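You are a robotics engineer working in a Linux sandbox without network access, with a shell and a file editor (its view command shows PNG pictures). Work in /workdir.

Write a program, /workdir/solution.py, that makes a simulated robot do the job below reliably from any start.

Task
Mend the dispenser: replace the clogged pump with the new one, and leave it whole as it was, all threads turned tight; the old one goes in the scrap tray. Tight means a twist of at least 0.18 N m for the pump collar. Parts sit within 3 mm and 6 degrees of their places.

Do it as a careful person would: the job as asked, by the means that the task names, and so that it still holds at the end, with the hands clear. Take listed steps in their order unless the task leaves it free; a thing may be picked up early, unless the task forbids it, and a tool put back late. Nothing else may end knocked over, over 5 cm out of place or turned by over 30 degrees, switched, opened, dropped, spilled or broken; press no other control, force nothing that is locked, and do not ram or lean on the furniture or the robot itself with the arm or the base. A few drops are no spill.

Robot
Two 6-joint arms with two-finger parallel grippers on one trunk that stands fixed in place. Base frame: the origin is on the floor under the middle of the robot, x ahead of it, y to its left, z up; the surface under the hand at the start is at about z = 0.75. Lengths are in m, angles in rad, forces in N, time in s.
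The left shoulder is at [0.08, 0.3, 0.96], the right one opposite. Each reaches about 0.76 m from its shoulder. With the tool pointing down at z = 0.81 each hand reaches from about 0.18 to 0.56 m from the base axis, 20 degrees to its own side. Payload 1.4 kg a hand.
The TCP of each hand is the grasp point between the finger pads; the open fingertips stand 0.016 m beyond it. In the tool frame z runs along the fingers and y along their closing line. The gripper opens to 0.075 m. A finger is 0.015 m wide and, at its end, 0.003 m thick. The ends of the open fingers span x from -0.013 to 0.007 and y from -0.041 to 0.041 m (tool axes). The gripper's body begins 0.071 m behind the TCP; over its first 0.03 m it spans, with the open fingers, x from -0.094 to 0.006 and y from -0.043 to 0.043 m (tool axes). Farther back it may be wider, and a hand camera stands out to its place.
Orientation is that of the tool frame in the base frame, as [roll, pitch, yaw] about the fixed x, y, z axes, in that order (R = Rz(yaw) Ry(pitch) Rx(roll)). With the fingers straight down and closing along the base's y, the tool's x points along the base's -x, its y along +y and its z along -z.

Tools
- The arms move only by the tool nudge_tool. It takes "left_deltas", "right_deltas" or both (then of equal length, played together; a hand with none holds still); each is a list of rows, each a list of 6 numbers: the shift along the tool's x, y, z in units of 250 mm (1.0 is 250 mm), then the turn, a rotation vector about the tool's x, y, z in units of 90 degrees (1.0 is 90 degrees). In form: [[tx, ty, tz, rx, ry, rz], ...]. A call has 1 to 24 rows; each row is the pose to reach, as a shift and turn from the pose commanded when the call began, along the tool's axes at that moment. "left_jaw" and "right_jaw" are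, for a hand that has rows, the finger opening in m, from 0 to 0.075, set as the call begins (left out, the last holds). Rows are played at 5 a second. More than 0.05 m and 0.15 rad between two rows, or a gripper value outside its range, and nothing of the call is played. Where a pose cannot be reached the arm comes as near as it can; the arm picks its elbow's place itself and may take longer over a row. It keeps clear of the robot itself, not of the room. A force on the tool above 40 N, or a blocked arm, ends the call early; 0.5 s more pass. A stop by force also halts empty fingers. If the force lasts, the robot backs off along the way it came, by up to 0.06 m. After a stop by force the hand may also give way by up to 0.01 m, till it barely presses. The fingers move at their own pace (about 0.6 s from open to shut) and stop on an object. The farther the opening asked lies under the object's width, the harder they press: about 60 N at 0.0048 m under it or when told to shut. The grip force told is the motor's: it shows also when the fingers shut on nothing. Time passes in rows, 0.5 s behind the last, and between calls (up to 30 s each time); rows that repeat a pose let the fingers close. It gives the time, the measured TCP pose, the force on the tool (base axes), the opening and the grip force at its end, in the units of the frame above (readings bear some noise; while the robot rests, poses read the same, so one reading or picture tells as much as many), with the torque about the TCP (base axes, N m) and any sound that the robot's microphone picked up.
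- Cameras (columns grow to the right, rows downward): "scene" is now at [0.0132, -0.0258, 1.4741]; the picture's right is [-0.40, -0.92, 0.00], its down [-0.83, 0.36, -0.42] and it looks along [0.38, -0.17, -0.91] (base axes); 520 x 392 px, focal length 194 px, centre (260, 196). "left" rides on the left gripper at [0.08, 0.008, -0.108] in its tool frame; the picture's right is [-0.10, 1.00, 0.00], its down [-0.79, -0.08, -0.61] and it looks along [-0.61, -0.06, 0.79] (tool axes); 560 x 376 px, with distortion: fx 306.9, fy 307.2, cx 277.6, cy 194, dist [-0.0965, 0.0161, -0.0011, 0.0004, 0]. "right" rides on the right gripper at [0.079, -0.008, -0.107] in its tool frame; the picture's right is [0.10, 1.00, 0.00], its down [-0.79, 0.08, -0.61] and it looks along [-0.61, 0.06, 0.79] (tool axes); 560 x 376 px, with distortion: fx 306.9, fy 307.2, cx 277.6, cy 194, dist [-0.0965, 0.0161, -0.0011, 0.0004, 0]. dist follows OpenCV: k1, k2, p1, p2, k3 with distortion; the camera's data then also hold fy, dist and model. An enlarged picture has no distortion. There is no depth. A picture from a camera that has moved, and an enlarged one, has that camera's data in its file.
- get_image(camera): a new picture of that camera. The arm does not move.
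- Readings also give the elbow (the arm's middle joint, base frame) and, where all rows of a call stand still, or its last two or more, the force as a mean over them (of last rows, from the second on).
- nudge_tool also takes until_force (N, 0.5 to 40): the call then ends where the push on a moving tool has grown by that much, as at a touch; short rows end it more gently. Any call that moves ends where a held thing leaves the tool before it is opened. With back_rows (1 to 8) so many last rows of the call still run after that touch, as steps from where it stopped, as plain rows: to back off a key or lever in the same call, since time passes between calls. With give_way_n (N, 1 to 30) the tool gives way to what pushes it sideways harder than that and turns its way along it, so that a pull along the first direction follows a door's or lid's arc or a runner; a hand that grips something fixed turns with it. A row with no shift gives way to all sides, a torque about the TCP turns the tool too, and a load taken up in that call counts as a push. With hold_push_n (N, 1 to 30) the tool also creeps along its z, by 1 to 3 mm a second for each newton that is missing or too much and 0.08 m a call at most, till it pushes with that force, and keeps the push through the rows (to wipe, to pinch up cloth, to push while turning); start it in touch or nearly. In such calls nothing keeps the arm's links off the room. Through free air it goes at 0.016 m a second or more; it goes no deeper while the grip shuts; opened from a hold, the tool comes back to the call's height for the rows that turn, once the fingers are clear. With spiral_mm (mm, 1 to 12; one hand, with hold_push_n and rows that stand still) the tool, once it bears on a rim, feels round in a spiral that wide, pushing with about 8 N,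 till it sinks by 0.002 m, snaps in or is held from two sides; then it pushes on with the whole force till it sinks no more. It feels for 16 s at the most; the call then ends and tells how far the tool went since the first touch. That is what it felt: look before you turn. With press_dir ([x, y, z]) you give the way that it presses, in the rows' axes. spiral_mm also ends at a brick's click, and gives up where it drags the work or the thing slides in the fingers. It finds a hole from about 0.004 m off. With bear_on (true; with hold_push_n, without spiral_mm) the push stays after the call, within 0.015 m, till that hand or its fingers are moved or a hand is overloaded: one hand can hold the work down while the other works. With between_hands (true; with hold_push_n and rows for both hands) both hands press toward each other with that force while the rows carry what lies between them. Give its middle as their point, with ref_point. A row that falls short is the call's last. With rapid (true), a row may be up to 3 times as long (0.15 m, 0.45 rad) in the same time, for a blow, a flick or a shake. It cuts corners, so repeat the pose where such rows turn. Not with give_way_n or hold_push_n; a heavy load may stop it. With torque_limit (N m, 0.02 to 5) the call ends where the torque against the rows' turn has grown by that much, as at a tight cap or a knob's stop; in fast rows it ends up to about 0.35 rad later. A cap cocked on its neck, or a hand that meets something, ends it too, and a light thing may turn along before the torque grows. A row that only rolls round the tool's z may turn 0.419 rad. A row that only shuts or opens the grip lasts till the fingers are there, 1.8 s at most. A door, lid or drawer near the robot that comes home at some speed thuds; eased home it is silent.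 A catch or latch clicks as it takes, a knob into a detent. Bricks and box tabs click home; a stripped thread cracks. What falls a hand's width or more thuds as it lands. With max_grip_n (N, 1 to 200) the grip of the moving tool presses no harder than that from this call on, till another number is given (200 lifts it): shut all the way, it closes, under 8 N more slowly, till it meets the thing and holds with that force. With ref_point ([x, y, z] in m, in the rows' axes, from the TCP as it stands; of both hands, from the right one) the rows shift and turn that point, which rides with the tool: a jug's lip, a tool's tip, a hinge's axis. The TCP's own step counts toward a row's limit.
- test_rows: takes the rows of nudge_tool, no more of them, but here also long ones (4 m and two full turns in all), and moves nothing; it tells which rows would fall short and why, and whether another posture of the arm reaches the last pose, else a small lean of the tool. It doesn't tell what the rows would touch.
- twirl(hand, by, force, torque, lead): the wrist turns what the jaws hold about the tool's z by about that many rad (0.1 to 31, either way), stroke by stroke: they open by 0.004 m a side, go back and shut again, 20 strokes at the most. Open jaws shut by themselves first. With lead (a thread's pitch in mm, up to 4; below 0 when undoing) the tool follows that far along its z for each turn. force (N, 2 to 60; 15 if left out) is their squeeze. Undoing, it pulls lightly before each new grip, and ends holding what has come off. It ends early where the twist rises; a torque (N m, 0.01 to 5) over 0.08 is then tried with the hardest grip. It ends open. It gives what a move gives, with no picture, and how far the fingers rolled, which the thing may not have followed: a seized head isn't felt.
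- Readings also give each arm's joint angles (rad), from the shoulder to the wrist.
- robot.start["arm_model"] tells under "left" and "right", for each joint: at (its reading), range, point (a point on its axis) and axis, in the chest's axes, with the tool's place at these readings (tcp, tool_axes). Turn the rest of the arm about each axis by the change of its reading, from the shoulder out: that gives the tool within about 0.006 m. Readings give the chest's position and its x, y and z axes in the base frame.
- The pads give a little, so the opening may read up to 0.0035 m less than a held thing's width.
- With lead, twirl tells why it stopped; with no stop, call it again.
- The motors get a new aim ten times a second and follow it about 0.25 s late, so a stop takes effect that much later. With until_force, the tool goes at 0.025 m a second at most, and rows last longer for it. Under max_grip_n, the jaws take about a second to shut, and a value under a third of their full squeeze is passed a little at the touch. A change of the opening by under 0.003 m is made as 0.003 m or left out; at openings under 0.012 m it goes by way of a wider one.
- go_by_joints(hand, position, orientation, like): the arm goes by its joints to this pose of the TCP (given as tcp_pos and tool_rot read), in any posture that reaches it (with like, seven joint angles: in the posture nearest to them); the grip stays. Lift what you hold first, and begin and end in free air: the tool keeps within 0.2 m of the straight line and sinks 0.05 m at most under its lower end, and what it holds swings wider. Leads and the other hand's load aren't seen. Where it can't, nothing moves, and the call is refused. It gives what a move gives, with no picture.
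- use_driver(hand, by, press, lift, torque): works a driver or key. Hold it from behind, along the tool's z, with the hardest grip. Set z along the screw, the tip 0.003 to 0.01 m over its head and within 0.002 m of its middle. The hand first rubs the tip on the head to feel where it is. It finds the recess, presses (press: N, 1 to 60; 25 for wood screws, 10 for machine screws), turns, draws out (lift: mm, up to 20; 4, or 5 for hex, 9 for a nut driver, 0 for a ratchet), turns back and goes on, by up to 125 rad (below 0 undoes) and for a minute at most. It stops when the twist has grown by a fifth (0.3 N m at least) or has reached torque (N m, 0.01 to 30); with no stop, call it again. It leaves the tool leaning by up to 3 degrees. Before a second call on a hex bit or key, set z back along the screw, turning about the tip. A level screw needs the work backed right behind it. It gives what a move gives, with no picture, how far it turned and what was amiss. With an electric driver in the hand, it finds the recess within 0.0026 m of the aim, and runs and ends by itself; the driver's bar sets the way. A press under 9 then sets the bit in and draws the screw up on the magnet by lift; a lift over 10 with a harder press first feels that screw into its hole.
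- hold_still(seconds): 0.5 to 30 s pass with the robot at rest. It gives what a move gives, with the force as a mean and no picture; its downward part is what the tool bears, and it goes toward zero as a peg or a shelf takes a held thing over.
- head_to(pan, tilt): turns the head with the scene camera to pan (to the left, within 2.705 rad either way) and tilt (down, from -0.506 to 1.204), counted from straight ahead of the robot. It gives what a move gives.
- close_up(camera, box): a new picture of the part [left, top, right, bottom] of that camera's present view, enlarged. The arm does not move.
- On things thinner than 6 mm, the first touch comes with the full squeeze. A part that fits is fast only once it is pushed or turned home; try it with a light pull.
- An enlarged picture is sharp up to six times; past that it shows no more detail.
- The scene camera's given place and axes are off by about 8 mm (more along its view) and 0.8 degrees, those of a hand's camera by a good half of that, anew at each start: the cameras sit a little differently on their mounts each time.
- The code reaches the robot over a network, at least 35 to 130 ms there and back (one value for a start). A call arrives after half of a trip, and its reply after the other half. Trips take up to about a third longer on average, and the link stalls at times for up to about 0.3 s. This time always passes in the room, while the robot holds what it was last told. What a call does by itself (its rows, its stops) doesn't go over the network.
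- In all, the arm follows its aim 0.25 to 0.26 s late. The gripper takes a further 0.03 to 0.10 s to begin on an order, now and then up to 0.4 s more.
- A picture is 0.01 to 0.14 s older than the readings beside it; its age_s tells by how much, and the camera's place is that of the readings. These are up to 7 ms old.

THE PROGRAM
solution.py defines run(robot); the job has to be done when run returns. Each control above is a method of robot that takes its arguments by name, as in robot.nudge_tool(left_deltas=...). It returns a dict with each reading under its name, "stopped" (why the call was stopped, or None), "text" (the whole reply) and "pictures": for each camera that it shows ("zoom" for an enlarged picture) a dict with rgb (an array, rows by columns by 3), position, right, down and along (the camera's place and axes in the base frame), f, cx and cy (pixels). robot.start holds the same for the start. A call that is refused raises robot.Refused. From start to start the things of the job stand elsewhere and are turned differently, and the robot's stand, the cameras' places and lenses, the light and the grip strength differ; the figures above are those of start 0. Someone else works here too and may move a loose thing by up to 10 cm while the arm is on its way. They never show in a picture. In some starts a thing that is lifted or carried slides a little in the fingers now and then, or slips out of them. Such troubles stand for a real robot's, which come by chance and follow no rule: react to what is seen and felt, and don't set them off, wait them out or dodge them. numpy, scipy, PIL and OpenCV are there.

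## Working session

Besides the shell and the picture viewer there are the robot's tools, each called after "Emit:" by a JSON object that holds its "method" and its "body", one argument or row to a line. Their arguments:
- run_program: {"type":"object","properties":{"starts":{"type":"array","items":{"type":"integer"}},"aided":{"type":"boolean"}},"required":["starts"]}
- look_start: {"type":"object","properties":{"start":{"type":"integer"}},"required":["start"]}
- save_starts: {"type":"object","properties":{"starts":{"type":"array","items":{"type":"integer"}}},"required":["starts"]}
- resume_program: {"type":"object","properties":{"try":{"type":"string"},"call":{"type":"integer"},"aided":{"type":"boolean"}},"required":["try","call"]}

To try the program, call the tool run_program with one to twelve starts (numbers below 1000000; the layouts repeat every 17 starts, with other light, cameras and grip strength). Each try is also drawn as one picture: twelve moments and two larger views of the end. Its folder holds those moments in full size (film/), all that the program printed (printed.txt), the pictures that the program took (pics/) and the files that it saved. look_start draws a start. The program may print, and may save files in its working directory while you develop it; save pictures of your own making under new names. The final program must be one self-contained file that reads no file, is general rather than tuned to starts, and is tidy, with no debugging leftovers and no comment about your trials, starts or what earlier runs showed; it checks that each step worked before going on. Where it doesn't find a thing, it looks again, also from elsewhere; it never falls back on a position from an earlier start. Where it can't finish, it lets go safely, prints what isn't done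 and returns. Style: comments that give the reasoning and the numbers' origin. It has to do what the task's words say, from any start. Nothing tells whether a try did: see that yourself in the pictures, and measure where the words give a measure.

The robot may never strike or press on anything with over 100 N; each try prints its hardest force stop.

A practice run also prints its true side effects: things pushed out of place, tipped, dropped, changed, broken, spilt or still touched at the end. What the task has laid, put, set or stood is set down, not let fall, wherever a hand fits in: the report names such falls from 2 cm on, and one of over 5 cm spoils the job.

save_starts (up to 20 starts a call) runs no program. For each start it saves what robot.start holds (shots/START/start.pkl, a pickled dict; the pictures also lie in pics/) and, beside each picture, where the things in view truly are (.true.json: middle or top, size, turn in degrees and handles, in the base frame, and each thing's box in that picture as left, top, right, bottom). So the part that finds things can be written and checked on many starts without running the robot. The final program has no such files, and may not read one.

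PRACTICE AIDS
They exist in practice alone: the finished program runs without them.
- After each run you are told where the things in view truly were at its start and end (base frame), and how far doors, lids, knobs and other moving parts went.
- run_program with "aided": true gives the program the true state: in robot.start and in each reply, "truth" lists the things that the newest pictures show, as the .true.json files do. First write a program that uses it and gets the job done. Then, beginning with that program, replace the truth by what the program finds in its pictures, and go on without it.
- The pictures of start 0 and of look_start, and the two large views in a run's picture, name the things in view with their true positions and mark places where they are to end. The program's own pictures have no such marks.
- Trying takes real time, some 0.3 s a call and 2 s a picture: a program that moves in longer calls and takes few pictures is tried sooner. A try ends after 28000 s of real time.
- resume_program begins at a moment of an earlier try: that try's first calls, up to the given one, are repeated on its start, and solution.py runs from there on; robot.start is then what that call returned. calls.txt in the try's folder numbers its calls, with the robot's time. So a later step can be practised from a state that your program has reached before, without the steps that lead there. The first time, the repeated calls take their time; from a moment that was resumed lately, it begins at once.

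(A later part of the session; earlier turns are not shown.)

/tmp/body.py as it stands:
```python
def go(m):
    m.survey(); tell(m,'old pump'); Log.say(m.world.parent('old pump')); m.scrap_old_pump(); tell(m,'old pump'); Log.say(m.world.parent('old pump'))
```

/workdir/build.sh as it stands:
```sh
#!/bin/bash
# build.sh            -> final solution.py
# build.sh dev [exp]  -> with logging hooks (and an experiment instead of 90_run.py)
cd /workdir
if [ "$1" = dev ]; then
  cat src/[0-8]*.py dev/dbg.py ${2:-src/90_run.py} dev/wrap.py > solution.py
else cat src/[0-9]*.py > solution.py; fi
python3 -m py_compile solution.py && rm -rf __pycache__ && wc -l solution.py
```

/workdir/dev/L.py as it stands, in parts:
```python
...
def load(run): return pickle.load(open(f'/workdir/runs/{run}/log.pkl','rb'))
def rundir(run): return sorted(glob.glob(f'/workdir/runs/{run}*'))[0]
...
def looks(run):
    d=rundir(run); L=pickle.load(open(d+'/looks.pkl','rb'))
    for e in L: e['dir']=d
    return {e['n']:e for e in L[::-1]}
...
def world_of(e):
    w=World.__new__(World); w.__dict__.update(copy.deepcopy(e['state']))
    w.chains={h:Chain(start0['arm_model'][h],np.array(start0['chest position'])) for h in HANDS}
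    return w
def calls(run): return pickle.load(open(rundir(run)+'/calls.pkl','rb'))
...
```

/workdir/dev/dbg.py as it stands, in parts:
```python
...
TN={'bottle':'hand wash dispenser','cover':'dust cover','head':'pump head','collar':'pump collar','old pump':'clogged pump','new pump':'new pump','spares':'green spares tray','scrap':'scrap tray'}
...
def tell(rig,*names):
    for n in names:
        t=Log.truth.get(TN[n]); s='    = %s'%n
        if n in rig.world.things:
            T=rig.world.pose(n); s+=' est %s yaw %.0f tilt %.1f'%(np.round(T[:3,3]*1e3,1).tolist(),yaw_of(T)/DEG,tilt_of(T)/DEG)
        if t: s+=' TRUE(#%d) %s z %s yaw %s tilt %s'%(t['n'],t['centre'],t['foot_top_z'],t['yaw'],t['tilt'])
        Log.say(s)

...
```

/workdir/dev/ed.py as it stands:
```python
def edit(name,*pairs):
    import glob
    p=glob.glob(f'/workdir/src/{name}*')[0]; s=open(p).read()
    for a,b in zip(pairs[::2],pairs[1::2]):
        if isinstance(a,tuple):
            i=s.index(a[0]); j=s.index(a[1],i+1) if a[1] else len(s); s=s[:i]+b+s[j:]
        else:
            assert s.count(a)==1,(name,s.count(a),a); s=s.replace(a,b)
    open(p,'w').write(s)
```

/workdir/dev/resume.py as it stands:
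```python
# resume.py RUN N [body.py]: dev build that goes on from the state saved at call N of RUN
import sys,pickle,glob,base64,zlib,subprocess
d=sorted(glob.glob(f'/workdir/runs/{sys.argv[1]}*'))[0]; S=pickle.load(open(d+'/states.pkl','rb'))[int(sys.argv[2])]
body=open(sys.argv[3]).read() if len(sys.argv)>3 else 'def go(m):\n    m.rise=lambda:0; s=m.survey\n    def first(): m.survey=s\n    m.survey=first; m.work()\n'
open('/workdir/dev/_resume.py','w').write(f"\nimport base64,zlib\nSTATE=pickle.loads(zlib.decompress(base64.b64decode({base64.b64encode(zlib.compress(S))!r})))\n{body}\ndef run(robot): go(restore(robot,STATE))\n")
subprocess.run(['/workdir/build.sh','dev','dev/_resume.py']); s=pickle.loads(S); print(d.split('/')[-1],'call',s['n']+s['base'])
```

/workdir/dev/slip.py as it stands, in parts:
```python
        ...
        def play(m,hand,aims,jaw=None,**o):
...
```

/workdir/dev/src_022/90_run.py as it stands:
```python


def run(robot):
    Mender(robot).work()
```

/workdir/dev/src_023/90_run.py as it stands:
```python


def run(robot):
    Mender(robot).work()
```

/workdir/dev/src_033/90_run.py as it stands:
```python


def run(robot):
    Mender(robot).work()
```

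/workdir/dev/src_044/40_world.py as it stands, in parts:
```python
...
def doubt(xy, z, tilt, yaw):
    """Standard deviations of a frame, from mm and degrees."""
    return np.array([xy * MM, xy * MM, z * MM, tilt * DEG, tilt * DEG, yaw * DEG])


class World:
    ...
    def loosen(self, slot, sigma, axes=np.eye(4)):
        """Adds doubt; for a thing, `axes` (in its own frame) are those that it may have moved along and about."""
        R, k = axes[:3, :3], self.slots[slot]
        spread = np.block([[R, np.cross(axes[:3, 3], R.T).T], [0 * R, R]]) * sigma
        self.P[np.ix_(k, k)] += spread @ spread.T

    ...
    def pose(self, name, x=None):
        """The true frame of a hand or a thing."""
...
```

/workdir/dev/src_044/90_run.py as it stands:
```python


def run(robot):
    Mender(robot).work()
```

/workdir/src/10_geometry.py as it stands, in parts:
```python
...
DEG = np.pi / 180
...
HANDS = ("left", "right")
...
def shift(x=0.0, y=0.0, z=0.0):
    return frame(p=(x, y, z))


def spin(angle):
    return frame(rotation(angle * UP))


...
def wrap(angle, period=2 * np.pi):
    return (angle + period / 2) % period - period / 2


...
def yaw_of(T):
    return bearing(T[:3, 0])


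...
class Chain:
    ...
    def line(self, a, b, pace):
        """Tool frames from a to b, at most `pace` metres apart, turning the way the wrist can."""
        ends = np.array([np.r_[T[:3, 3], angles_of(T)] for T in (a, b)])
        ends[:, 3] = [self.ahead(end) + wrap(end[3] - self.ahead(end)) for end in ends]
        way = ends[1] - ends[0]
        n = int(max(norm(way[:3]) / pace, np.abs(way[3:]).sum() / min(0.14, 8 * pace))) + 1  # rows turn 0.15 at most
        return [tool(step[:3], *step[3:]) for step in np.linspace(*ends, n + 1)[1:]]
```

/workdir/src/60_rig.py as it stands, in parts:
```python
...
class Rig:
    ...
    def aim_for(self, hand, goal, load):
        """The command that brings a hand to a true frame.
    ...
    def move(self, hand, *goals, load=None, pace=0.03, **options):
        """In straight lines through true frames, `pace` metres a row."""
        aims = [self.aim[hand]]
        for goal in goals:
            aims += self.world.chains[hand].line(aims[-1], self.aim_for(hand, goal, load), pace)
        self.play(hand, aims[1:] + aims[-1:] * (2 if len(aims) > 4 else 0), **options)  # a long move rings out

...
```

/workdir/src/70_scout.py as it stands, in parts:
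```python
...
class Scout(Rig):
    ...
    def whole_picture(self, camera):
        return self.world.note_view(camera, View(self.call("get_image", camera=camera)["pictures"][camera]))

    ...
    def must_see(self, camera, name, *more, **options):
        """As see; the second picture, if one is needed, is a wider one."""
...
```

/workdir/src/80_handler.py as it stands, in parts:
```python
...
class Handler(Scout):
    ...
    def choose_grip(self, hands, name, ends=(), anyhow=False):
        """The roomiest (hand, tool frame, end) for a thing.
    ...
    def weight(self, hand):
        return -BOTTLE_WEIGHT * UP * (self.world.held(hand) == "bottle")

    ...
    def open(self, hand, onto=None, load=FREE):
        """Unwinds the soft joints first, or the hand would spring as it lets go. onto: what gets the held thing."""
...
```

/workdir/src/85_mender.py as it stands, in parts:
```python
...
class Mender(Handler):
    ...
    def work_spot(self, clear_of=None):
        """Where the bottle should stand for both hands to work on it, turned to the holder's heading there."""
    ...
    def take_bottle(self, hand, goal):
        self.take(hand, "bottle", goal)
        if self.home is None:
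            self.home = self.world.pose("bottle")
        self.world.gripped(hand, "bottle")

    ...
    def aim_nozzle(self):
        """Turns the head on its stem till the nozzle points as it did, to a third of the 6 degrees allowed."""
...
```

```bash
cd /workdir; cat > /tmp/b.py <<'E'
def go(m):
    hand,goal,end=m.choose_grip(HANDS,'bottle',[(0,m.work_spot()@spin(k*np.pi/2)) for k in range(4)])
    m.take_bottle(hand,goal); start=m.world.pose(hand)
    aims=m.world.chains[hand].line(m.aim[hand],m.aim_for(hand,start,m.weight(hand)),0.01)
    aims+=m.world.chains[hand].line(aims[-1],m.aim_for(hand,shift(z=.03)@start,m.weight(hand)),0.01)
    for k in range(0,len(aims),3):
        m.play(hand,aims[k:k+3]); m.whole_picture(hand); tell(m,'bottle')
    for k in range(3):
        m.move(hand,shift(y=.03)@m.world.pose(hand)); m.whole_picture(hand); tell(m,'bottle')
E
python3 dev/resume.py 046_start0 19 /tmp/b.py; grep -n -A3 'max_grip_n.: 40' runs/020_start0/log.txt | cut -c1-170 | head -8; python3 - <<'E'
import pickle
for run,ns in (('046_start0',(34,35,71,72,74)),('047_start0',(18,19))):
    C=pickle.load(open(f'/workdir/runs/{run}/calls.pkl','rb'))
    for n in ns:
        r=C[n-1][2]; print(run,n,r['left_joint angles'],[l for l in r['text'].split('\n') if not l.startswith(('left_','right_','chest','head','t:','truth'))][:4], r.get('heard'))
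E
```

```text
2442 solution.py
046_start0 call 19
66: #28 t42 nudge l 1x[0.0, 0.0, 0.0, 0.0, 0.0, 0.0] {'max_grip_n': 40, 'left_jaw': 0.0} p [371.0, -106.3, 826.0] F [-0.7, 0.4, -0.6] Mz -0.04 w 57.3 g 35 
67- #29 t44 nudge l 9x[-61.9, -1.3, -12.5, -0.1, -7.8, 0.4]  p [371.3, -106.4, 843.3] F [0.1, -0.3, -5.5] Mz -0.02 w 57.3 g 35 
68- #30 look left x1.0 z2 0 bottle 0.59/132 old pump 0.44/9 collar 0.30/33 head 0.43/7 cover 0.77/31
69- #30 look left x1.0 z2 1 bottle 0.75/137 old pump 0.75/8 collar 0.91/34 head 1.00/4 cover 0.57/30
--
100: #58 t87 nudge r 1x[0.0, 0.0, 0.0, 0.0, 0.0, 0.0] {'max_grip_n': 40, 'right_jaw': 0.0} p [352.3, 73.4, 825.4] F [0.4, 0.5, 0.5] Mz 0.03 w 57.3 g 35 
101- #59 t90 nudge r 9x[45.8, -8.6, -13.7, 0.2, 8.5, -4.7]  p [351.7, 72.6, 824.2] F [0.1, 0.1, 7.1] Mz 0.05 w 57.3 g 35 
102- #60 look right x1.0 z2 0 bottle 0.73/121 old pump 0.00/0 collar 0.93/27 head 1.00/10 cover 0.80/35
046_start0 34 [0.899, 0.593, 0.0, 2.058, -0.515, 1.491, -0.009] ["left joints allow a turn about the tool's z of: [2.094, -2.094]"] None
046_start0 35 [0.899, 0.515, 0.0, 2.037, -0.478, 1.491, -0.007] ["left joints allow a turn about the tool's z of: [2.094, -2.094]"] None
046_start0 71 [0.887, 0.585, 0.0, 2.075, -0.522, 1.461, -0.024] ["left joints allow a turn about the tool's z of: [2.094, -2.094]"] None
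046_start0 72 [0.887, 0.532, 0.0, 2.063, -0.457, 1.461, -0.024] ["left joints allow a turn about the tool's z of: [1.92, -2.094]"] None
046_start0 74 [0.419, 0.117, 0.0, 2.59, -0.532, 0.99, -0.363] ["left joints allow a turn about the tool's z of: [1.745, -2.443]"] None
047_start0 18 [0.899, 0.593, 0.0, 2.014, -0.48, 1.484, -0.009] ["left joints allow a turn about the tool's z of: [2.094, -2.094]"] None
047_start0 19 [0.897, 0.515, 0.0, 1.984, -0.457, 1.485, -0.007] ["left joints allow a turn about the tool's z of: [2.094, -2.094]"] None
```

Emit:
{"method": "resume_program", "body": {
  "try": "046_start0",
  "call": 19,
  "aided": true
}}

```text
start 0: the program ran to its end; ended at 86 s after 28 calls; force stops 0; side effects: disp bottle is still touched; picture: runs/049_start0/film.png
truly, at the start (base frame, m): hand wash dispenser middle [0.384, -0.127, 0.81], turned -57.0 degrees; new pump middle [0.422, 0.195, 0.826], turned -82.0 degrees; pump head middle [0.38, -0.129, 0.904], turned -57.0 degrees; pump collar middle [0.384, -0.127, 0.867], turned -57.0 degrees; dust cover middle [0.384, -0.127, 0.884], turned -57.0 degrees; disp scrap top [0.345, -0.354, 0.754], turned -127.0 degrees; scrap tray middle [0.345, -0.354, 0.759], turned -127.0 degrees; green spares tray middle [0.422, 0.195, 0.793], turned -82.0 degrees; crumpled wet wipe middle [0.594, -0.326, 0.762], its own corners [[0.528, -0.287, 0.778], [0.56, -0.363, 0.753], [0.63, -0.38, 0.77], [0.619, -0.283, 0.753]], 54% lying open; pack of wet wipes middle [0.64, -0.442, 0.759]; plastic basket middle [0.673, -0.393, 0.788], turned -90.0 degrees; folded wet wipe middle [0.708, -0.32, 0.755], its own corners [[0.675, -0.282, 0.753], [0.674, -0.282, 0.753], [0.675, -0.283, 0.754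], [0.676, -0.282, 0.754]], 27% lying open; leaflet middle [0.634, -0.027, 0.883], turned -85.0 degrees
truly, at the end (base frame, m): hand wash dispenser middle [0.382, -0.042, 0.845], turned -56.0 degrees; pump head middle [0.379, -0.043, 0.938], turned -56.0 degrees; pump collar middle [0.382, -0.041, 0.902], turned -56.0 degrees; dust cover middle [0.383, -0.041, 0.918], turned -56.0 degrees; clogged pump middle [0.382, -0.042, 0.873], turned -56.0 degrees; disp scrap top [0.345, -0.354, 0.754], turned -127.0 degrees; leaflet middle [0.634, -0.027, 0.883], turned -85.0 degrees; scrap tray middle [0.345, -0.354, 0.759], turned -127.0 degrees; crumpled wet wipe middle [0.594, -0.326, 0.762], its own corners [[0.528, -0.287, 0.778], [0.56, -0.363, 0.753], [0.63, -0.38, 0.77], [0.619, -0.283, 0.753]], 54% lying open
```

```bash
cd /workdir; cut -c1-170 runs/049_start0/log.txt | tail -15
```

```text
 #14 t77 nudge l 1x[2.5, 0.1, -1.7, -0.1, 0.0, -0.4]  p [384.2, -115.8, 838.1] F [-0.2, -0.7, -0.5] Mz 0.01 w 75.0 g 0 
 #15 t78 nudge l 1x[3.1, 0.6, -1.1, 0.0, 0.6, -0.2]  p [382.6, -112.9, 834.4] F [-1.4, 0.6, 0.8] Mz 0.02 w 75.0 g 0 
 #16 t79 nudge l 1x[0.0, 0.0, 0.0, 0.0, 0.0, 0.0] {'max_grip_n': 40, 'left_jaw': 0.0} p [382.0, -111.8, 833.5] F [0.4, 0.0, 0.4] Mz -0.03 w 57.9 g 36 
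 #17 t80 nudge l 3x[-27.9, 0.1, -1.3, 0.0, -4.5, 0.5]  p [381.5, -113.0, 834.1] F [-1.1, 2.0, -0.5] Mz -0.04 w 57.9 g 36 
    = bottle est [391.9, -127.6, 750.5] yaw -57 tilt 0.2 TRUE(#18) [0.384, -0.127, 0.811] z [0.75, 0.871] yaw -57.0 tilt 0
 #19 t82 nudge l 3x[-25.2, -0.1, -3.2, 0.0, -3.0, 0.3]  p [382.0, -112.1, 840.0] F [2.0, -1.8, -6.6] Mz -0.02 w 57.9 g 35 
    = bottle est [392.4, -126.3, 755.9] yaw -57 tilt 0.2 TRUE(#20) [0.383, -0.126, 0.815] z [0.754, 0.875] yaw -57.0 tilt 0
 #21 t83 nudge l 3x[-20.4, -0.7, -10.4, -0.0, -0.0, 0.0]  p [382.9, -112.2, 862.2] F [-0.2, 0.3, -5.1] Mz 0.01 w 57.9 g 35 
    = bottle est [393.3, -126.9, 778.3] yaw -57 tilt 0.2 TRUE(#22) [0.383, -0.127, 0.837] z [0.777, 0.898] yaw -57.0 tilt 0
 #23 t84 nudge l 2x[10.2, 16.8, -22.6, -0.0, 0.0, 0.0]  p [382.8, -84.2, 866.6] F [1.8, -3.2, -4.6] Mz 0.07 w 57.9 g 35 
    = bottle est [392.9, -99.1, 782.6] yaw -56 tilt 0.2 TRUE(#24) [0.383, -0.099, 0.841] z [0.78, 0.902] yaw -56.0 tilt 0
 #25 t85 nudge l 1x[10.2, 16.8, -22.7, -0.0, 0.0, 0.0]  p [382.9, -55.8, 868.0] F [2.2, -2.4, -5.3] Mz 0.05 w 57.9 g 35 
    = bottle est [392.8, -71.2, 784.0] yaw -56 tilt 0.6 TRUE(#26) [0.384, -0.07, 0.843] z [0.782, 0.904] yaw -56.0 tilt 1
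 #27 t86 nudge l 1x[10.2, 16.8, -22.7, -0.0, 0.0, 0.0]  p [381.6, -26.8, 869.9] F [3.3, -3.1, -6.2] Mz 0.03 w 57.9 g 36 
    = bottle est [391.3, -42.9, 785.8] yaw -56 tilt 1.0 TRUE(#28) [0.382, -0.042, 0.845] z [0.783, 0.906] yaw -56.0 tilt 1
```

```bash
cd /workdir/dev; cat > /tmp/a.py <<'E'
from L import *
import os
for run in ('046_start0','046_start2','046_start4','045_start1','045_start3','045_start5','043_start10'):
    Lk=pickle.load(open(rundir(run)+'/looks.pkl','rb')); out=[]; last=-99
    for e in Lk:
        t=e['truth'].get(TN['bottle'])
        if t and t['n']==e['n'] and e['n']-last>45 and 'bottle' in e['names']:
            w=world_of(e); last=e['n']
            out.append('%d:%.1f'%(e['n'],wrap(yaw_of(w.pose('bottle'))/DEG-t['yaw'],90)))
    print(run,' '.join(out))
E
PYTHONPATH=.:$PYTHONPATH python3 /tmp/a.py; sed -n '/>> put_on head/,/>> put_on cover/p' ../runs/046_start0/log.txt | grep -E '^>>|^    =|look' | cut -c1-150 | tail -42
```

```text
046_start0 16:-18.0 63:0.3 112:-0.9 158:0.4 207:0.1 256:0.2 308:0.1 358:-5.6 406:-5.5 461:0.4 516:1.4 571:0.4 631:1.9 794:4.9 841:3.4 888:2.7 938:1.9
046_start2 16:44.0 63:-0.7 111:-0.9 162:-0.0 212:0.3 262:0.5 312:3.6 370:0.0 416:-1.5 471:-2.1 527:-1.9 590:-1.7 656:-1.4 810:-1.7 856:-1.3 910:-1.6
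046_start4 16:32.0 62:0.5 109:1.2 158:1.2 209:1.4 258:3.0 320:2.1 382:1.6 437:-0.0 494:-0.2 549:-0.1 598:-0.1 649:0.8 706:1.6
045_start1 16:-39.0 63:-0.8 109:0.3 160:-0.2 208:-0.4 257:-1.4 307:0.1 357:-0.4 403:-0.5 457:-0.8 511:-0.9 568:-0.9 618:-1.0 670:1.2 726:-0.3 772:-0.0
045_start3 16:43.0 64:1.8 134:2.7 183:1.7 242:1.6 302:0.1 362:1.2 408:1.6 456:1.3 509:1.8 563:2.5 611:2.4 659:2.1 717:1.9 763:1.6 809:1.6
045_start5 16:3.0 62:0.1 108:0.7 157:1.6 208:1.7 257:1.7 305:2.0 357:1.2 403:0.7 452:0.6 510:-0.3 566:-0.3 622:-0.1 671:0.1 717:0.4 764:0.8
043_start10 16:-38.0 66:0.0 114:1.0 163:0.8 213:0.8 263:4.1 310:1.7 370:0.5 421:0.8 478:0.5 534:0.5 580:2.2 627:0.6 673:-1.5 719:0.9 766:0.3
 #812 look right x1.0 z2 0 bottle 0.90/48 collar 0.96/9 new pump 0.60/1
    = bottle est [373.9, 62.8, 750.0] yaw -57 tilt 0.0 TRUE(#812) [0.37, 0.06, 0.81] z [0.75, 0.871] yaw -60.0 tilt 0
>> way_on head @812 t1115
 #814 look left x2.8 z2 0 head 0.83/49
 #818 look right x2.2 z2 1 head 1.00/7 bottle 0.61/12 collar 0.79/14 new pump 0.68/7
 #818 look right x2.2 z2 0 head 0.90/6 bottle 0.55/10 collar 0.64/10 new pump 0.73/8
 #818 look right x2.2 z2 1 head 0.90/6 bottle 0.54/11 collar 0.74/13 new pump 0.73/8
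 #819 look left x1.3 z2 2 head 0.87/25 bottle 0.75/17 collar 0.79/25 new pump 0.44/2
 #823 look right x2.2 z2 1 head 1.00/8 bottle 0.54/10 collar 0.68/11 new pump 0.68/7
 #823 look right x2.2 z2 0 head 1.00/9 bottle 0.57/11 collar 0.67/11 new pump 0.73/8
 #823 look right x2.2 z2 0 head 1.00/9 bottle 0.47/7 collar 0.78/14 new pump 0.73/8
 #824 look left x1.2 z2 1 head 0.86/24 bottle 0.63/15 collar 0.78/25 new pump 0.28/0
 #835 look right x1.8 z2 0 head 0.33/0 bottle 0.69/16 collar 0.86/15 new pump 0.00/0
 #835 look right x1.8 z2 0 head 1.00/1 bottle 0.67/15 collar 0.84/14 new pump 0.00/0
>> aim_nozzle  @840 t1143
>> find_nozzle  @840 t1143
 #841 look left x2.5 z2 3 bottle 0.54/8 collar 0.84/43 head 0.97/84 new pump 0.33/0
 #841 look left x2.5 z2 2 bottle 0.56/9 collar 0.83/43 head 0.97/84 new pump 0.33/0
 #841 look left x2.5 z2 2 bottle 0.85/18 collar 0.80/39 head 0.94/79 new pump 0.67/1
    = head est [375.0, 62.8, 892.9] yaw -46 tilt 0.3 TRUE(#841) [0.368, 0.057, 0.904] z [0.893, 0.915] yaw -46.0 tilt 0
    = bottle est [374.0, 63.0, 750.0] yaw -57 tilt 0.0 TRUE(#841) [0.369, 0.06, 0.81] z [0.75, 0.871] yaw -60.0 tilt 0
 #843 look left x1.9 z2 2 bottle 0.51/15 collar 0.88/35 head 0.86/54 new pump 1.00/2
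 #843 look left x1.9 z2 1 bottle 0.79/30 collar 0.82/32 head 0.85/53 new pump 0.75/1
 #845 look left x2.9 z2 1 bottle 0.59/12 collar 0.78/42 head 0.88/91 new pump 0.75/3
 #845 look left x2.9 z2 0 bottle 0.62/13 collar 0.83/46 head 0.87/91 new pump 0.86/3
 #845 look left x2.9 z2 0 bottle 0.62/13 collar 0.83/46 head 0.87/91 new pump 0.86/3
 #850 look left x2.9 z2 0 bottle 0.81/12 collar 0.76/34 head 0.87/108 new pump 0.80/8
>> find_nozzle  @859 t1166
 #860 look left x2.7 z2 4 bottle 0.63/15 collar 0.81/41 head 0.76/68 new pump 0.60/1
    = head est [374.7, 61.5, 893.2] yaw -56 tilt 0.4 TRUE(#860) [0.367, 0.058, 0.904] z [0.893, 0.915] yaw -55.0 tilt 0
    = bottle est [373.7, 60.8, 750.0] yaw -58 tilt 0.0 TRUE(#860) [0.369, 0.06, 0.81] z [0.75, 0.871] yaw -60.0 tilt 0
>> sits_right head @860 t1166
 #861 look left x1.7 z2 0 bottle 0.68/20 collar 0.85/31 head 0.85/48 new pump 0.50/0
 #862 look left x1.7 z2 3 bottle 0.71/19 collar 0.85/30 head 0.61/30 new pump 0.67/0
 #862 look left x1.7 z2 0 bottle 0.80/25 collar 0.86/31 head 0.22/-8 new pump 0.36/0
 #862 look left x1.7 z2 0 bottle 0.74/21 collar 0.86/32 head 0.20/-12 new pump 0.42/0
 #863 look right x1.8 z2 1 bottle 0.74/17 collar 0.76/12 head 1.00/14 new pump 0.00/0
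 #864 look right x1.8 z2 0 bottle 0.72/16 collar 0.80/13 head 1.00/14 new pump 0.00/0
 #864 look right x1.8 z2 0 bottle 0.71/16 collar 0.78/12 head 0.79/9 new pump 0.50/0
 #864 look right x1.8 z2 0 bottle 0.73/16 collar 0.78/12 head 0.62/7 new pump 0.56/0
    = head est [374.6, 63.0, 893.3] yaw -56 tilt 0.3 TRUE(#864) [0.367, 0.058, 0.904] z [0.893, 0.915] yaw -55.0 tilt 0
>> put_on cover @864 t1166
```

```bash
cd /workdir/dev; cat > /tmp/e.py <<'E'
from ed import edit
edit('85', '''jaw=opening)
                self.must_see("left", name, margin=0.035)
''','''jaw=opening)
            self.must_see("left", name, margin=0.035)  # first with all that it sits on
''',
'''        for turns_left in range(3, -1, -1):
''','''        for turns_left in range(3, -1, -1):
            world.loosen("bottle", doubt(0, 0, 0, 3))  # it may have turned a little in the holder's fingers
''')
E
PYTHONPATH=.:$PYTHONPATH python3 /tmp/e.py; cd ..; cat > /tmp/b.py <<'E'
def go(m):
    m.aim_nozzle(); m.aim_nozzle()
E
python3 dev/resume.py 046_start0 840 /tmp/b.py
```

```text
2436 solution.py
046_start0 call 840
```

Emit:
{"method": "resume_program", "body": {
  "try": "046_start0",
  "call": 840,
  "aided": true
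}}

```text
start 0: the program ran to its end; ended at 1178 s after 2 calls; force stops 0; side effects: none; picture: runs/050_start0/film.png
truly, at the start (base frame, m): hand wash dispenser middle [0.384, -0.127, 0.81], turned -57.0 degrees; new pump middle [0.422, 0.195, 0.826], turned -82.0 degrees; pump head middle [0.38, -0.129, 0.904], turned -57.0 degrees; pump collar middle [0.384, -0.127, 0.867], turned -57.0 degrees; dust cover middle [0.384, -0.127, 0.884], turned -57.0 degrees; disp scrap top [0.345, -0.354, 0.754], turned -127.0 degrees; scrap tray middle [0.345, -0.354, 0.759], turned -127.0 degrees; green spares tray middle [0.422, 0.195, 0.793], turned -82.0 degrees; crumpled wet wipe middle [0.594, -0.326, 0.762], its own corners [[0.528, -0.287, 0.778], [0.56, -0.363, 0.753], [0.63, -0.38, 0.77], [0.619, -0.283, 0.753]], 54% lying open; pack of wet wipes middle [0.64, -0.442, 0.759]; plastic basket middle [0.673, -0.393, 0.788], turned -90.0 degrees; folded wet wipe middle [0.708, -0.32, 0.755], its own corners [[0.675, -0.282, 0.753], [0.674, -0.282, 0.753], [0.675, -0.283, 0.754], [0.676, -0.282, 0.754]], 27% lying open; leaflet middle [0.634, -0.027, 0.883], turned -85.0 degrees
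truly, at the end (base frame, m): hand wash dispenser middle [0.394, 0.136, 0.779], turned 0.0 degrees; new pump middle [0.424, 0.252, 0.826], turned -95.0 degrees; pump head middle [0.393, 0.042, 0.773], turned 0.0 degrees; pump collar middle [0.395, 0.079, 0.779], turned 0.0 degrees; dust cover middle [0.395, 0.062, 0.779], turned 0.0 degrees; clogged pump middle [0.395, 0.107, 0.778], turned 0.0 degrees; disp scrap top [0.34, -0.35, 0.754], turned -125.0 degrees; green spares tray middle [0.423, 0.252, 0.793], turned -96.0 degrees; leaflet middle [0.634, -0.027, 0.883], turned -85.0 degrees; scrap tray middle [0.34, -0.35, 0.759], turned -125.0 degrees
le "solution.py", line 2261, in aim_nozzle
    self.find_nozzle()
    ~~~~~~~~~~~~~~~~^^
  File "solution.py", line 2401, in g
    r=f(self,*a,**k)
  File "solution.py", line 1943, in find_nozzle
    for view in self.close_looks("head"):
                ~~~~~~~~~~~~~~~~^^^^^^^^
  File "solution.py", line 1918, in close_looks
    self.must_see("left", name, margin=0.035)  # first with all that it sits on
    ~~~~~~~~~~~~~^^^^^^^^^^^^^^^^^^^^^^^^^^^^
  File "solution.py", line 1316, in must_see
    raise Trouble(f"the {name} is not where it was")
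<run_path>.Trouble: the head is not where it was
```

```bash
cd /workdir; grep -E '^>>|^    =|look' runs/050_start0/log.txt | cut -c1-150 | tail -32
```

```text
>> aim_nozzle  @0 t1143
>> find_nozzle  @0 t1143
 #1 look left x1.4 z2 0 bottle 0.14/-14 collar 0.26/-5 head 0.19/-8 new pump 0.00/0
 #1 look left x1.4 z2 0 bottle 0.15/-14 collar 0.24/-5 head 0.17/-8 new pump 0.00/0
 #1 look left x1.4 z2 14 bottle 0.14/-14 collar 0.38/-1 head 0.51/7 new pump 0.75/0
 #2 look left x1.3 z2 0 bottle 0.13/-14 collar 0.19/-6 head 0.18/-8 new pump 0.00/0
 #2 look left x1.3 z2 0 bottle 0.13/-14 collar 0.22/-5 head 0.17/-8 new pump 0.50/0
 #2 look left x1.3 z2 14 bottle 0.12/-15 collar 0.41/0 head 0.51/8 new pump 0.00/0
    for view in self.close_looks("head"):
  File "solution.py", line 1918, in close_looks
```

```bash
cd /workdir; ./build.sh dev
```

```text
2433 solution.py
```

Emit:
{"method": "run_program", "body": {
  "starts": [102,103]
}}

```text
start 102: the program ran to its end; ended at 988 s after 787 calls; force stops 0; side effects: none; picture: runs/051_start102/film.png
truly, at the start (base frame, m): hand wash dispenser middle [0.384, -0.127, 0.81], turned -57.0 degrees; new pump middle [0.422, 0.195, 0.826], turned -82.0 degrees; pump head middle [0.38, -0.129, 0.904], turned -57.0 degrees; pump collar middle [0.384, -0.127, 0.867], turned -57.0 degrees; dust cover middle [0.384, -0.127, 0.884], turned -57.0 degrees; disp scrap top [0.345, -0.354, 0.754], turned -127.0 degrees; green spares tray middle [0.422, 0.195, 0.793], turned -82.0 degrees; scrap tray middle [0.345, -0.354, 0.759], turned -127.0 degrees; crumpled wet wipe middle [0.594, -0.326, 0.762], its own corners [[0.528, -0.287, 0.778], [0.56, -0.363, 0.753], [0.63, -0.38, 0.77], [0.619, -0.283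, 0.753]], 54% lying open; pack of wet wipes middle [0.64, -0.442, 0.759]; plastic basket middle [0.673, -0.393, 0.788], turned -90.0 degrees; folded wet wipe middle [0.708, -0.32, 0.755], its own corners [[0.675, -0.282, 0.753], [0.674, -0.282, 0.753], [0.675, -0.283, 0.754], [0.676, -0.282, 0.754]], 27% lying open; leaflet middle [0.634, -0.027, 0.883], turned -85.0 degrees
truly, at the end (base frame, m): hand wash dispenser middle [0.381, -0.136, 0.81], turned -58.0 degrees; new pump middle [0.382, -0.137, 0.839], turned -90.0 degrees; pump head middle [0.378, -0.139, 0.904], turned -60.0 degrees; pump collar middle [0.381, -0.136, 0.867], turned -87.0 degrees; dust cover middle [0.381, -0.136, 0.884], turned -63.0 degrees; clogged pump middle [0.345, -0.353, 0.764], turned -38.0 degrees; disp scrap top [0.345, -0.354, 0.754], turned -127.0 degrees; scrap tray middle [0.345, -0.354, 0.759], turned -127.0 degrees; green spares tray middle [0.421, 0.195, 0.793], turned -82.0 degrees; crumpled wet wipe middle [0.594, -0.326, 0.762], its own corners [[0.528, -0.287, 0.778], [0.56, -0.363, 0.753], [0.63, -0.38, 0.77], [0.619, -0.283, 0.753]], 54% lying open
something is in the left hand's way; looking again
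the dispenser is mended

start 103: the program ran to its end; ended at 914 s after 736 calls; force stops 0; side effects: none; picture: runs/051_start103/film.png
truly, at the start (base frame, m): hand wash dispenser middle [0.407, 0.029, 0.81], turned -51.0 degrees; new pump middle [0.49, 0.33, 0.826], turned -56.0 degrees; pump head middle [0.404, 0.027, 0.904], turned -51.0 degrees; pump collar middle [0.407, 0.029, 0.867], turned -51.0 degrees; dust cover middle [0.407, 0.029, 0.884], turned -51.0 degrees; disp scrap top [0.433, -0.36, 0.754], turned -69.0 degrees; scrap tray middle [0.433, -0.36, 0.759], turned -69.0 degrees; green spares tray middle [0.49, 0.33, 0.793], turned -56.0 degrees; crumpled wet wipe middle [0.694, -0.226, 0.762], its own corners [[0.628, -0.187, 0.778], [0.66, -0.263, 0.753], [0.73, -0.28, 0.77], [0.719, -0.183, 0.753]], 54% lying open; fresh wet wipe middle [0.74, -0.341, 0.76], its own corners [[0.664, -0.322, 0.76], [0.665, -0.36, 0.76], [0.815, -0.36, 0.76], [0.814, -0.322, 0.76]], 65% lying open; pack of wet wipes middle [0.74, -0.342, 0.759]; plastic basket middle [0.773, -0.293, 0.788], turned -90.0 degrees; leaflet middle [0.75, 0.085, 0.883], turned -85.0 degrees; folded wet wipe middle [0.808, -0.22, 0.755], its own corners [[0.775, -0.182, 0.753], [0.774, -0.182, 0.753], [0.775, -0.183, 0.754], [0.776, -0.182, 0.754]], 27% lying open; dish cloth middle [0.643, -0.642, 0.751], its own corners [[0.548, -0.543, 0.751], [0.543, -0.731, 0.751], [0.731, -0.738, 0.751], [0.737, -0.55, 0.751]], 100% lying open
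truly, at the end (base frame, m): hand wash dispenser middle [0.409, 0.03, 0.81], turned -50.0 degrees; new pump middle [0.409, 0.029, 0.839], turned -68.0 degrees; pump head middle [0.405, 0.027, 0.904], turned -56.0 degrees; pump collar middle [0.409, 0.03, 0.867], turned 11.0 degrees; dust cover middle [0.409, 0.03, 0.884], turned -71.0 degrees; clogged pump middle [0.434, -0.348, 0.764], turned 179.0 degrees; disp scrap top [0.433, -0.36, 0.754], turned -69.0 degrees; scrap tray middle [0.433, -0.36, 0.759], turned -69.0 degrees; green spares tray middle [0.49, 0.33, 0.793], turned -56.0 degrees
the dispenser is mended
```

```bash
cd /workdir; sed -n '/>> aim_nozzle/,$p' runs/051_start103/log.txt | grep -E '^>>|^    =|look|SEATED' | cut -c1-150 | head -20;  sed -n '/>> put_on cover/,$p' runs/051_start103/log.txt | sed -n '/>> way_on/,/>> sits_right/p' | grep -v look | cut -c1-150 | head -50; grep -B8 -A1 '^!! TROUBLE' runs/051_start102/log.txt | cut -c1-200
```

```text
>> aim_nozzle  @598 t759
>> find_nozzle  @598 t759
 #599 look left x1.4 z2 0 bottle 0.77/17 collar 0.84/25 head 0.86/41 new pump 0.50/0
 #600 look left x2.8 z2 0 bottle 0.56/10 collar 0.88/46 head 0.88/84 new pump 0.50/1
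 #600 look left x2.8 z2 0 bottle 0.57/11 collar 0.89/47 head 0.88/84 new pump 0.57/1
 #600 look left x2.8 z2 0 bottle 0.57/11 collar 0.89/47 head 0.88/84 new pump 0.57/1
    = head est [376.9, 156.3, 893.0] yaw -67 tilt 0.0
    = bottle est [377.0, 156.3, 750.0] yaw -57 tilt 0.0
 #602 look left x1.9 z2 0 bottle 0.76/25 collar 0.85/33 head 0.87/56 new pump 0.33/0
 #604 look left x3.0 z2 1 bottle 0.43/5 collar 0.82/43 head 0.89/92 new pump 0.29/0
 #604 look left x3.0 z2 0 bottle 0.43/5 collar 0.82/43 head 0.89/92 new pump 0.33/0
 #604 look left x3.0 z2 0 bottle 0.43/5 collar 0.81/42 head 0.90/93 new pump 0.29/0
 #609 look left x2.9 z2 0 bottle 0.46/3 collar 0.80/41 head 0.87/108 new pump 0.40/0
 #609 look left x2.9 z2 0 bottle 0.39/1 collar 0.80/41 head 0.86/107 new pump 0.40/0
 #609 look left x2.9 z2 0 bottle 0.39/1 collar 0.80/41 head 0.87/107 new pump 0.40/0
>> find_nozzle  @619 t781
 #620 look left x1.4 z2 1 bottle 0.68/15 collar 0.82/24 head 0.85/42 new pump 0.50/0
 #621 look left x2.7 z2 1 bottle 0.52/8 collar 0.85/45 head 0.88/85 new pump 0.75/1
 #621 look left x2.7 z2 0 bottle 0.46/6 collar 0.85/45 head 0.90/89 new pump 0.75/1
 #621 look left x2.7 z2 0 bottle 0.47/7 collar 0.85/45 head 0.90/89 new pump 0.75/1
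>> way_on cover @640 t801
 #641 t806 nudge l 17x[44.3, -216.5, -173.0, 4.4, -0.4, 39.1]  p [373.1, 158.2, 1002.1] F [-1.0, 0.6, -1.1] Mz -0.02 w 51.9 g 27 
 #643 t807 nudge l 1x[-3.4, 0.3, -0.9, -0.2, 0.1, -0.2]  p [376.7, 156.4, 1004.3] F [-2.4, 1.3, -1.4] Mz -0.03 w 51.9 g 27 
 #644 t808 nudge l 1x[1.4, 0.2, 4.6, -0.3, 0.1, 0.0]  p [376.7, 157.5, 1001.0] F [2.8, -1.0, 1.4] Mz 0.01 w 51.9 g 27 
 #647 t811 nudge l 1x[0.3, -1.1, 6.6, -0.6, -0.0, 0.0]  p [377.1, 157.0, 995.1] F [1.7, -0.9, 0.9] Mz 0.03 w 51.9 g 27 
 #648 t811 nudge l 1x[0.8, -1.3, -0.6, 0.3, 0.0, 0.6]  p [376.1, 154.9, 995.0] F [0.5, 0.6, 2.0] Mz -0.01 w 51.9 g 27 
 #649 t812 nudge l 1x[0.7, 0.8, -0.6, 0.2, 0.1, 0.0]  p [376.2, 155.2, 995.0] F [-0.5, 0.2, -0.8] Mz 0.01 w 51.9 g 27 
 #650 t813 nudge l 1x[0.7, 0.5, -0.6, 0.2, 0.1, 0.0]  p [375.9, 155.3, 994.9] F [0.2, 0.7, -0.5] Mz 0.02 w 51.9 g 27 
 #653 t815 nudge l 1x[-0.1, 1.5, -0.1, -0.3, 0.0, -0.5]  p [375.5, 156.3, 994.3] F [3.6, -2.0, 1.5] Mz -0.02 w 51.9 g 27 
 #654 t818 nudge l 10x[5.9, -1.4, 57.2, -0.1, -0.1, -0.4]  p [375.5, 156.6, 938.8] F [0.1, 0.6, -0.1] Mz 0.0 w 51.9 g 27 
 #657 t820 nudge l 1x[-0.1, -0.1, 6.4, -0.1, 0.2, 0.1]  p [375.5, 155.4, 931.0] F [2.4, -2.1, 2.1] Mz 0.0 w 51.9 g 27 
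 #658 t820 nudge l 1x[-0.4, 0.4, -1.3, -0.2, 0.0, 0.1]  p [375.5, 155.5, 931.0] F [1.0, -0.8, -0.1] Mz -0.05 w 51.9 g 27 
 #659 t821 nudge l 1x[-0.5, 0.3, -1.3, 0.1, -0.1, -0.1]  p [376.5, 155.4, 931.9] F [-1.7, 0.3, -0.7] Mz 0.0 w 51.9 g 28 
 #660 t822 nudge l 1x[0.6, -0.0, -0.5, 0.1, -0.1, 0.0]  p [376.1, 155.6, 932.0] F [-1.0, 0.1, -0.8] Mz -0.01 w 51.9 g 27 
 #663 t824 nudge l 1x[-1.1, -0.3, 1.1, 0.2, -0.0, 0.0]  p [377.0, 155.8, 932.3] F [-3.5, 0.9, -1.5] Mz -0.02 w 51.9 g 27 
 #664 t824 nudge l 1x[0.1, -1.5, 0.1, 0.1, -0.1, 0.4]  p [376.4, 154.6, 932.6] F [-3.4, 3.1, -1.7] Mz 0.0 w 51.9 g 27 
 #665 t825 nudge l 2x[0.3, -0.4, 4.0, 0.1, -0.2, -0.1]  p [375.4, 154.3, 929.3] F [0.3, -0.6, 0.1] Mz 0.03 w 51.9 g 27 
 #666 t826 nudge l 2x[-0.4, 0.3, 4.1, -0.1, -0.2, -0.0]  p [376.9, 154.9, 926.7] F [1.4, -0.4, 0.4] Mz 0.01 w 51.9 g 27 
 #667 t827 nudge l 2x[0.8, -0.8, 3.9, -0.1, 0.0, 0.0]  p [376.5, 155.2, 922.8] F [-4.0, 1.2, -0.8] Mz 0.03 w 51.9 g 27 
 #668 t828 nudge l 2x[0.3, -1.0, 4.0, -0.0, 0.0, 0.0]  p [375.6, 154.6, 919.0] F [3.3, -0.7, 1.9] Mz 0.0 w 51.9 g 27 
 #669 t829 nudge l 2x[-0.3, -0.1, 4.1, 0.2, -0.1, -0.0]  p [375.9, 154.4, 917.2] F [0.9, 1.0, 3.5] Mz 0.0 w 51.9 g 27 
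 #670 t830 nudge l 2x[0.0, -0.0, 4.1, 0.1, -0.2, -0.0]  p [375.9, 154.3, 916.7] F [0.7, 0.2, 6.9] Mz -0.02 w 51.9 g 27 
 #671 t831 nudge l 2x[0.1, 0.0, 4.1, 0.1, -0.1, -0.0]  p [375.8, 155.5, 916.6] F [-0.1, 0.9, 7.9] Mz 0.02 w 51.9 g 27 
LOWER 1.4
 #673 t832 nudge l 1x[14.8, 0.2, 11.7, -0.3, 4.4, 0.1]  p [375.9, 156.0, 916.3] F [-2.9, 0.8, 12.9] Mz 0.06 w 51.9 g 27 
 #674 t833 nudge l 1x[4.0, -0.2, 7.9, 0.0, 1.3, 0.0]  p [375.4, 155.2, 916.3] F [-1.0, 1.6, 16.9] Mz -0.01 w 51.9 g 27 
 #675 t834 nudge l 1x[4.0, -0.2, 7.5, 0.0, 1.3, 0.0]  p [375.6, 155.5, 913.4] F [-0.3, 1.2, 19.2] Mz -0.09 w 52.3 g 27 heard: snap
 #676 t836 nudge l 7x[-13.6, 1.6, -32.3, -0.4, -5.6, 0.0]  p [376.1, 155.6, 913.5] F [-0.2, 0.6, 3.2] Mz -0.03 w 51.9 g 27 
 #677 t837 nudge l 1x[0.0, 0.0, 0.0, 0.0, 0.0, 0.0] {'left_jaw': 0.066} p [374.8, 156.2, 912.3] F [-0.4, 0.2, 0.9] Mz -0.02 w 65.9 g 0 
SEATED cover [-2.51 -0.99 -1.6  -0.19  0.56  0.  ]
 #679 t839 nudge l 7x[3.7, 1.3, -42.8, 0.0, -0.6, 0.1]  p [365.7, 159.8, 946.7] F [-1.9, 1.5, -2.1] Mz -0.04 w 65.9 g 0 
>> sits_right cover @679 t839
 #582 look left x1.7 z2 0 head 0.27/-10
 #582 look left x1.7 z2 0 head 0.25/-11
 #582 look left x1.7 z2 21 head 0.81/28
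 #583 t739 nudge l 10x[-64.7, 4.8, 29.1, -0.8, 0.3, -3.7]  p [287.8, 167.3, 798.8] F [-2.0, 8.1, 3.3] Mz -0.12 w 40.3 g 0 
 #584 look left x2.9 z2 5 head 0.86/78
 #585 t740 nudge l 2x[-25.3, -1.4, 6.7, -1.8, -3.2, -5.4]  p [284.7, 159.9, 797.8] F [-4.4, 13.0, 5.9] Mz -0.23 w 40.0 g 0 
 #586 t743 nudge l 8x[40.5, -0.2, -10.9, 1.3, 7.5, -0.4]  p [284.7, 163.1, 796.6] F [0.9, 0.6, -1.0] Mz -0.02 w 40.3 g 0 
>> withdraw  @586 t743
!! TROUBLE something is in the left hand's way [('fit', 1735), ('put_on', 2211), ('fetch', 2165), ('pick', 2123), ('take', 1551), ('settle', 1217)]
 #588 t745 nudge l 8x[-4.6, -0.4, -58.8, -0.7, 0.5, -0.1]  p [283.9, 164.9, 854.3] F [-0.6, 1.3, -1.8] Mz -0.03 w 40.3 g 0 
```

```bash
cd /workdir; sed -n '/>> find_nozzle  @619/,/>> put_on cover/p' runs/051_start103/log.txt | grep -E '^    =|SEATED|^>>'; cd dev; cat show2.py; SC=1 PYTHONPATH=.:$PYTHONPATH python3 show2.py 2 051_start103:620 051_start103:621 051_start103:622 051_start103:625; sed -n '/>> fetch head/,/TROUBLE/p' ../runs/051_start102/log.txt | cut -c1-170 | head -20
```

```text
>> find_nozzle  @619 t781
    = head est [376.5, 155.8, 893.0] yaw -58 tilt 0.0
    = bottle est [377.0, 156.3, 750.0] yaw -58 tilt 0.0
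>> sits_right head @621 t781
    = head est [376.5, 155.8, 893.1] yaw -57 tilt 0.0
SEATED head [ 0.23 -0.67  0.07 -0.03 -0.01  0.19]
>> put_on cover @625 t781
from L import *
# show2.py COLS RUN:n ... : best of all logged hypotheses at those looks
ims=[]
for a in sys.argv[2:]:
    run,n=a.split(':'); d=rundir(run); E=[dict(e,dir=d) for e in pickle.load(open(d+'/looks.pkl','rb')) if e['n']==int(n)]
    if not E: ims.append(cv2.imread(picfile(d,int(n)))[...,::-1].copy()); continue
    v=view_of(E[0]); fits=[world_of(e).match(e['camera'],v,e['names'])[0] for e in E]; fit=max(fits,key=lambda f:f.score)
    print(a,[(round(f.score),round(float(f.found),2)) for f in fits if f.score>-1e9])
    ims.append(drawfit(v,fit,'%s z2 %.0f '%(n,fit.z@fit.z)+shares(fit)))
sc=float(__import__('os').environ.get('SC',.8)); tile([cv2.resize(i,None,fx=sc,fy=sc,interpolation=cv2.INTER_AREA) for i in ims],int(sys.argv[1]))
051_start103:620 [(82, 0.79)]
051_start103:621 [(141, 0.8), (142, 0.8), (143, 0.8)]
051_start103:622 [(104, 0.8)]
051_start103:625 [(53, 0.74), (40, 0.65), (37, 0.63)]
>> fetch head @575 t724
>> find_nozzle  @575 t724
 #576 t733 nudge l 24x[-5.2, 189.3, 90.9, 13.4, -7.1, 112.1] {'left_jaw': 0.04} p [264.9, 212.2, 831.5] F [0.8, 0.1, 0.8] Mz -0.04 w 40.3 g 0 
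 #577 t734 nudge l 1x[0.0, 0.0, 0.0, 0.0, 0.0, 0.0] {'left_jaw': 0.04} p [265.0, 212.5, 831.6] F [-0.4, -0.4, 1.3] Mz 0.02 w 40.3 g 0 
 #578 look left x2.0 z2 0 head 0.80/51
 #579 look left x2.9 z2 0 head 0.80/72
    = head est [267.0, 199.9, 750.4] yaw -119 tilt 0.0
    = bottle est [377.0, 58.1, 750.1] yaw -63 tilt 0.0
 #580 t736 nudge l 2x[0.5, -1.2, 15.7, -2.2, 0.2, -10.3] {'left_jaw': 0.04} p [264.4, 207.2, 815.9] F [0.2, 1.1, 0.4] Mz -0.02 w 40.3 g 0 
 #581 look left x2.9 z2 0 head 0.10/-29
 #581 look left x2.9 z2 9 head 0.20/-18
 #581 look left x2.9 z2 6 head 0.34/3
 #582 look left x1.7 z2 0 head 0.27/-10
 #582 look left x1.7 z2 0 head 0.25/-11
 #582 look left x1.7 z2 21 head 0.81/28
 #583 t739 nudge l 10x[-64.7, 4.8, 29.1, -0.8, 0.3, -3.7]  p [287.8, 167.3, 798.8] F [-2.0, 8.1, 3.3] Mz -0.12 w 40.3 g 0 
 #584 look left x2.9 z2 5 head 0.86/78
 #585 t740 nudge l 2x[-25.3, -1.4, 6.7, -1.8, -3.2, -5.4]  p [284.7, 159.9, 797.8] F [-4.4, 13.0, 5.9] Mz -0.23 w 40.0 g 0 
 #586 t743 nudge l 8x[40.5, -0.2, -10.9, 1.3, 7.5, -0.4]  p [284.7, 163.1, 796.6] F [0.9, 0.6, -1.0] Mz -0.02 w 40.3 g 0 
>> withdraw  @586 t743
```

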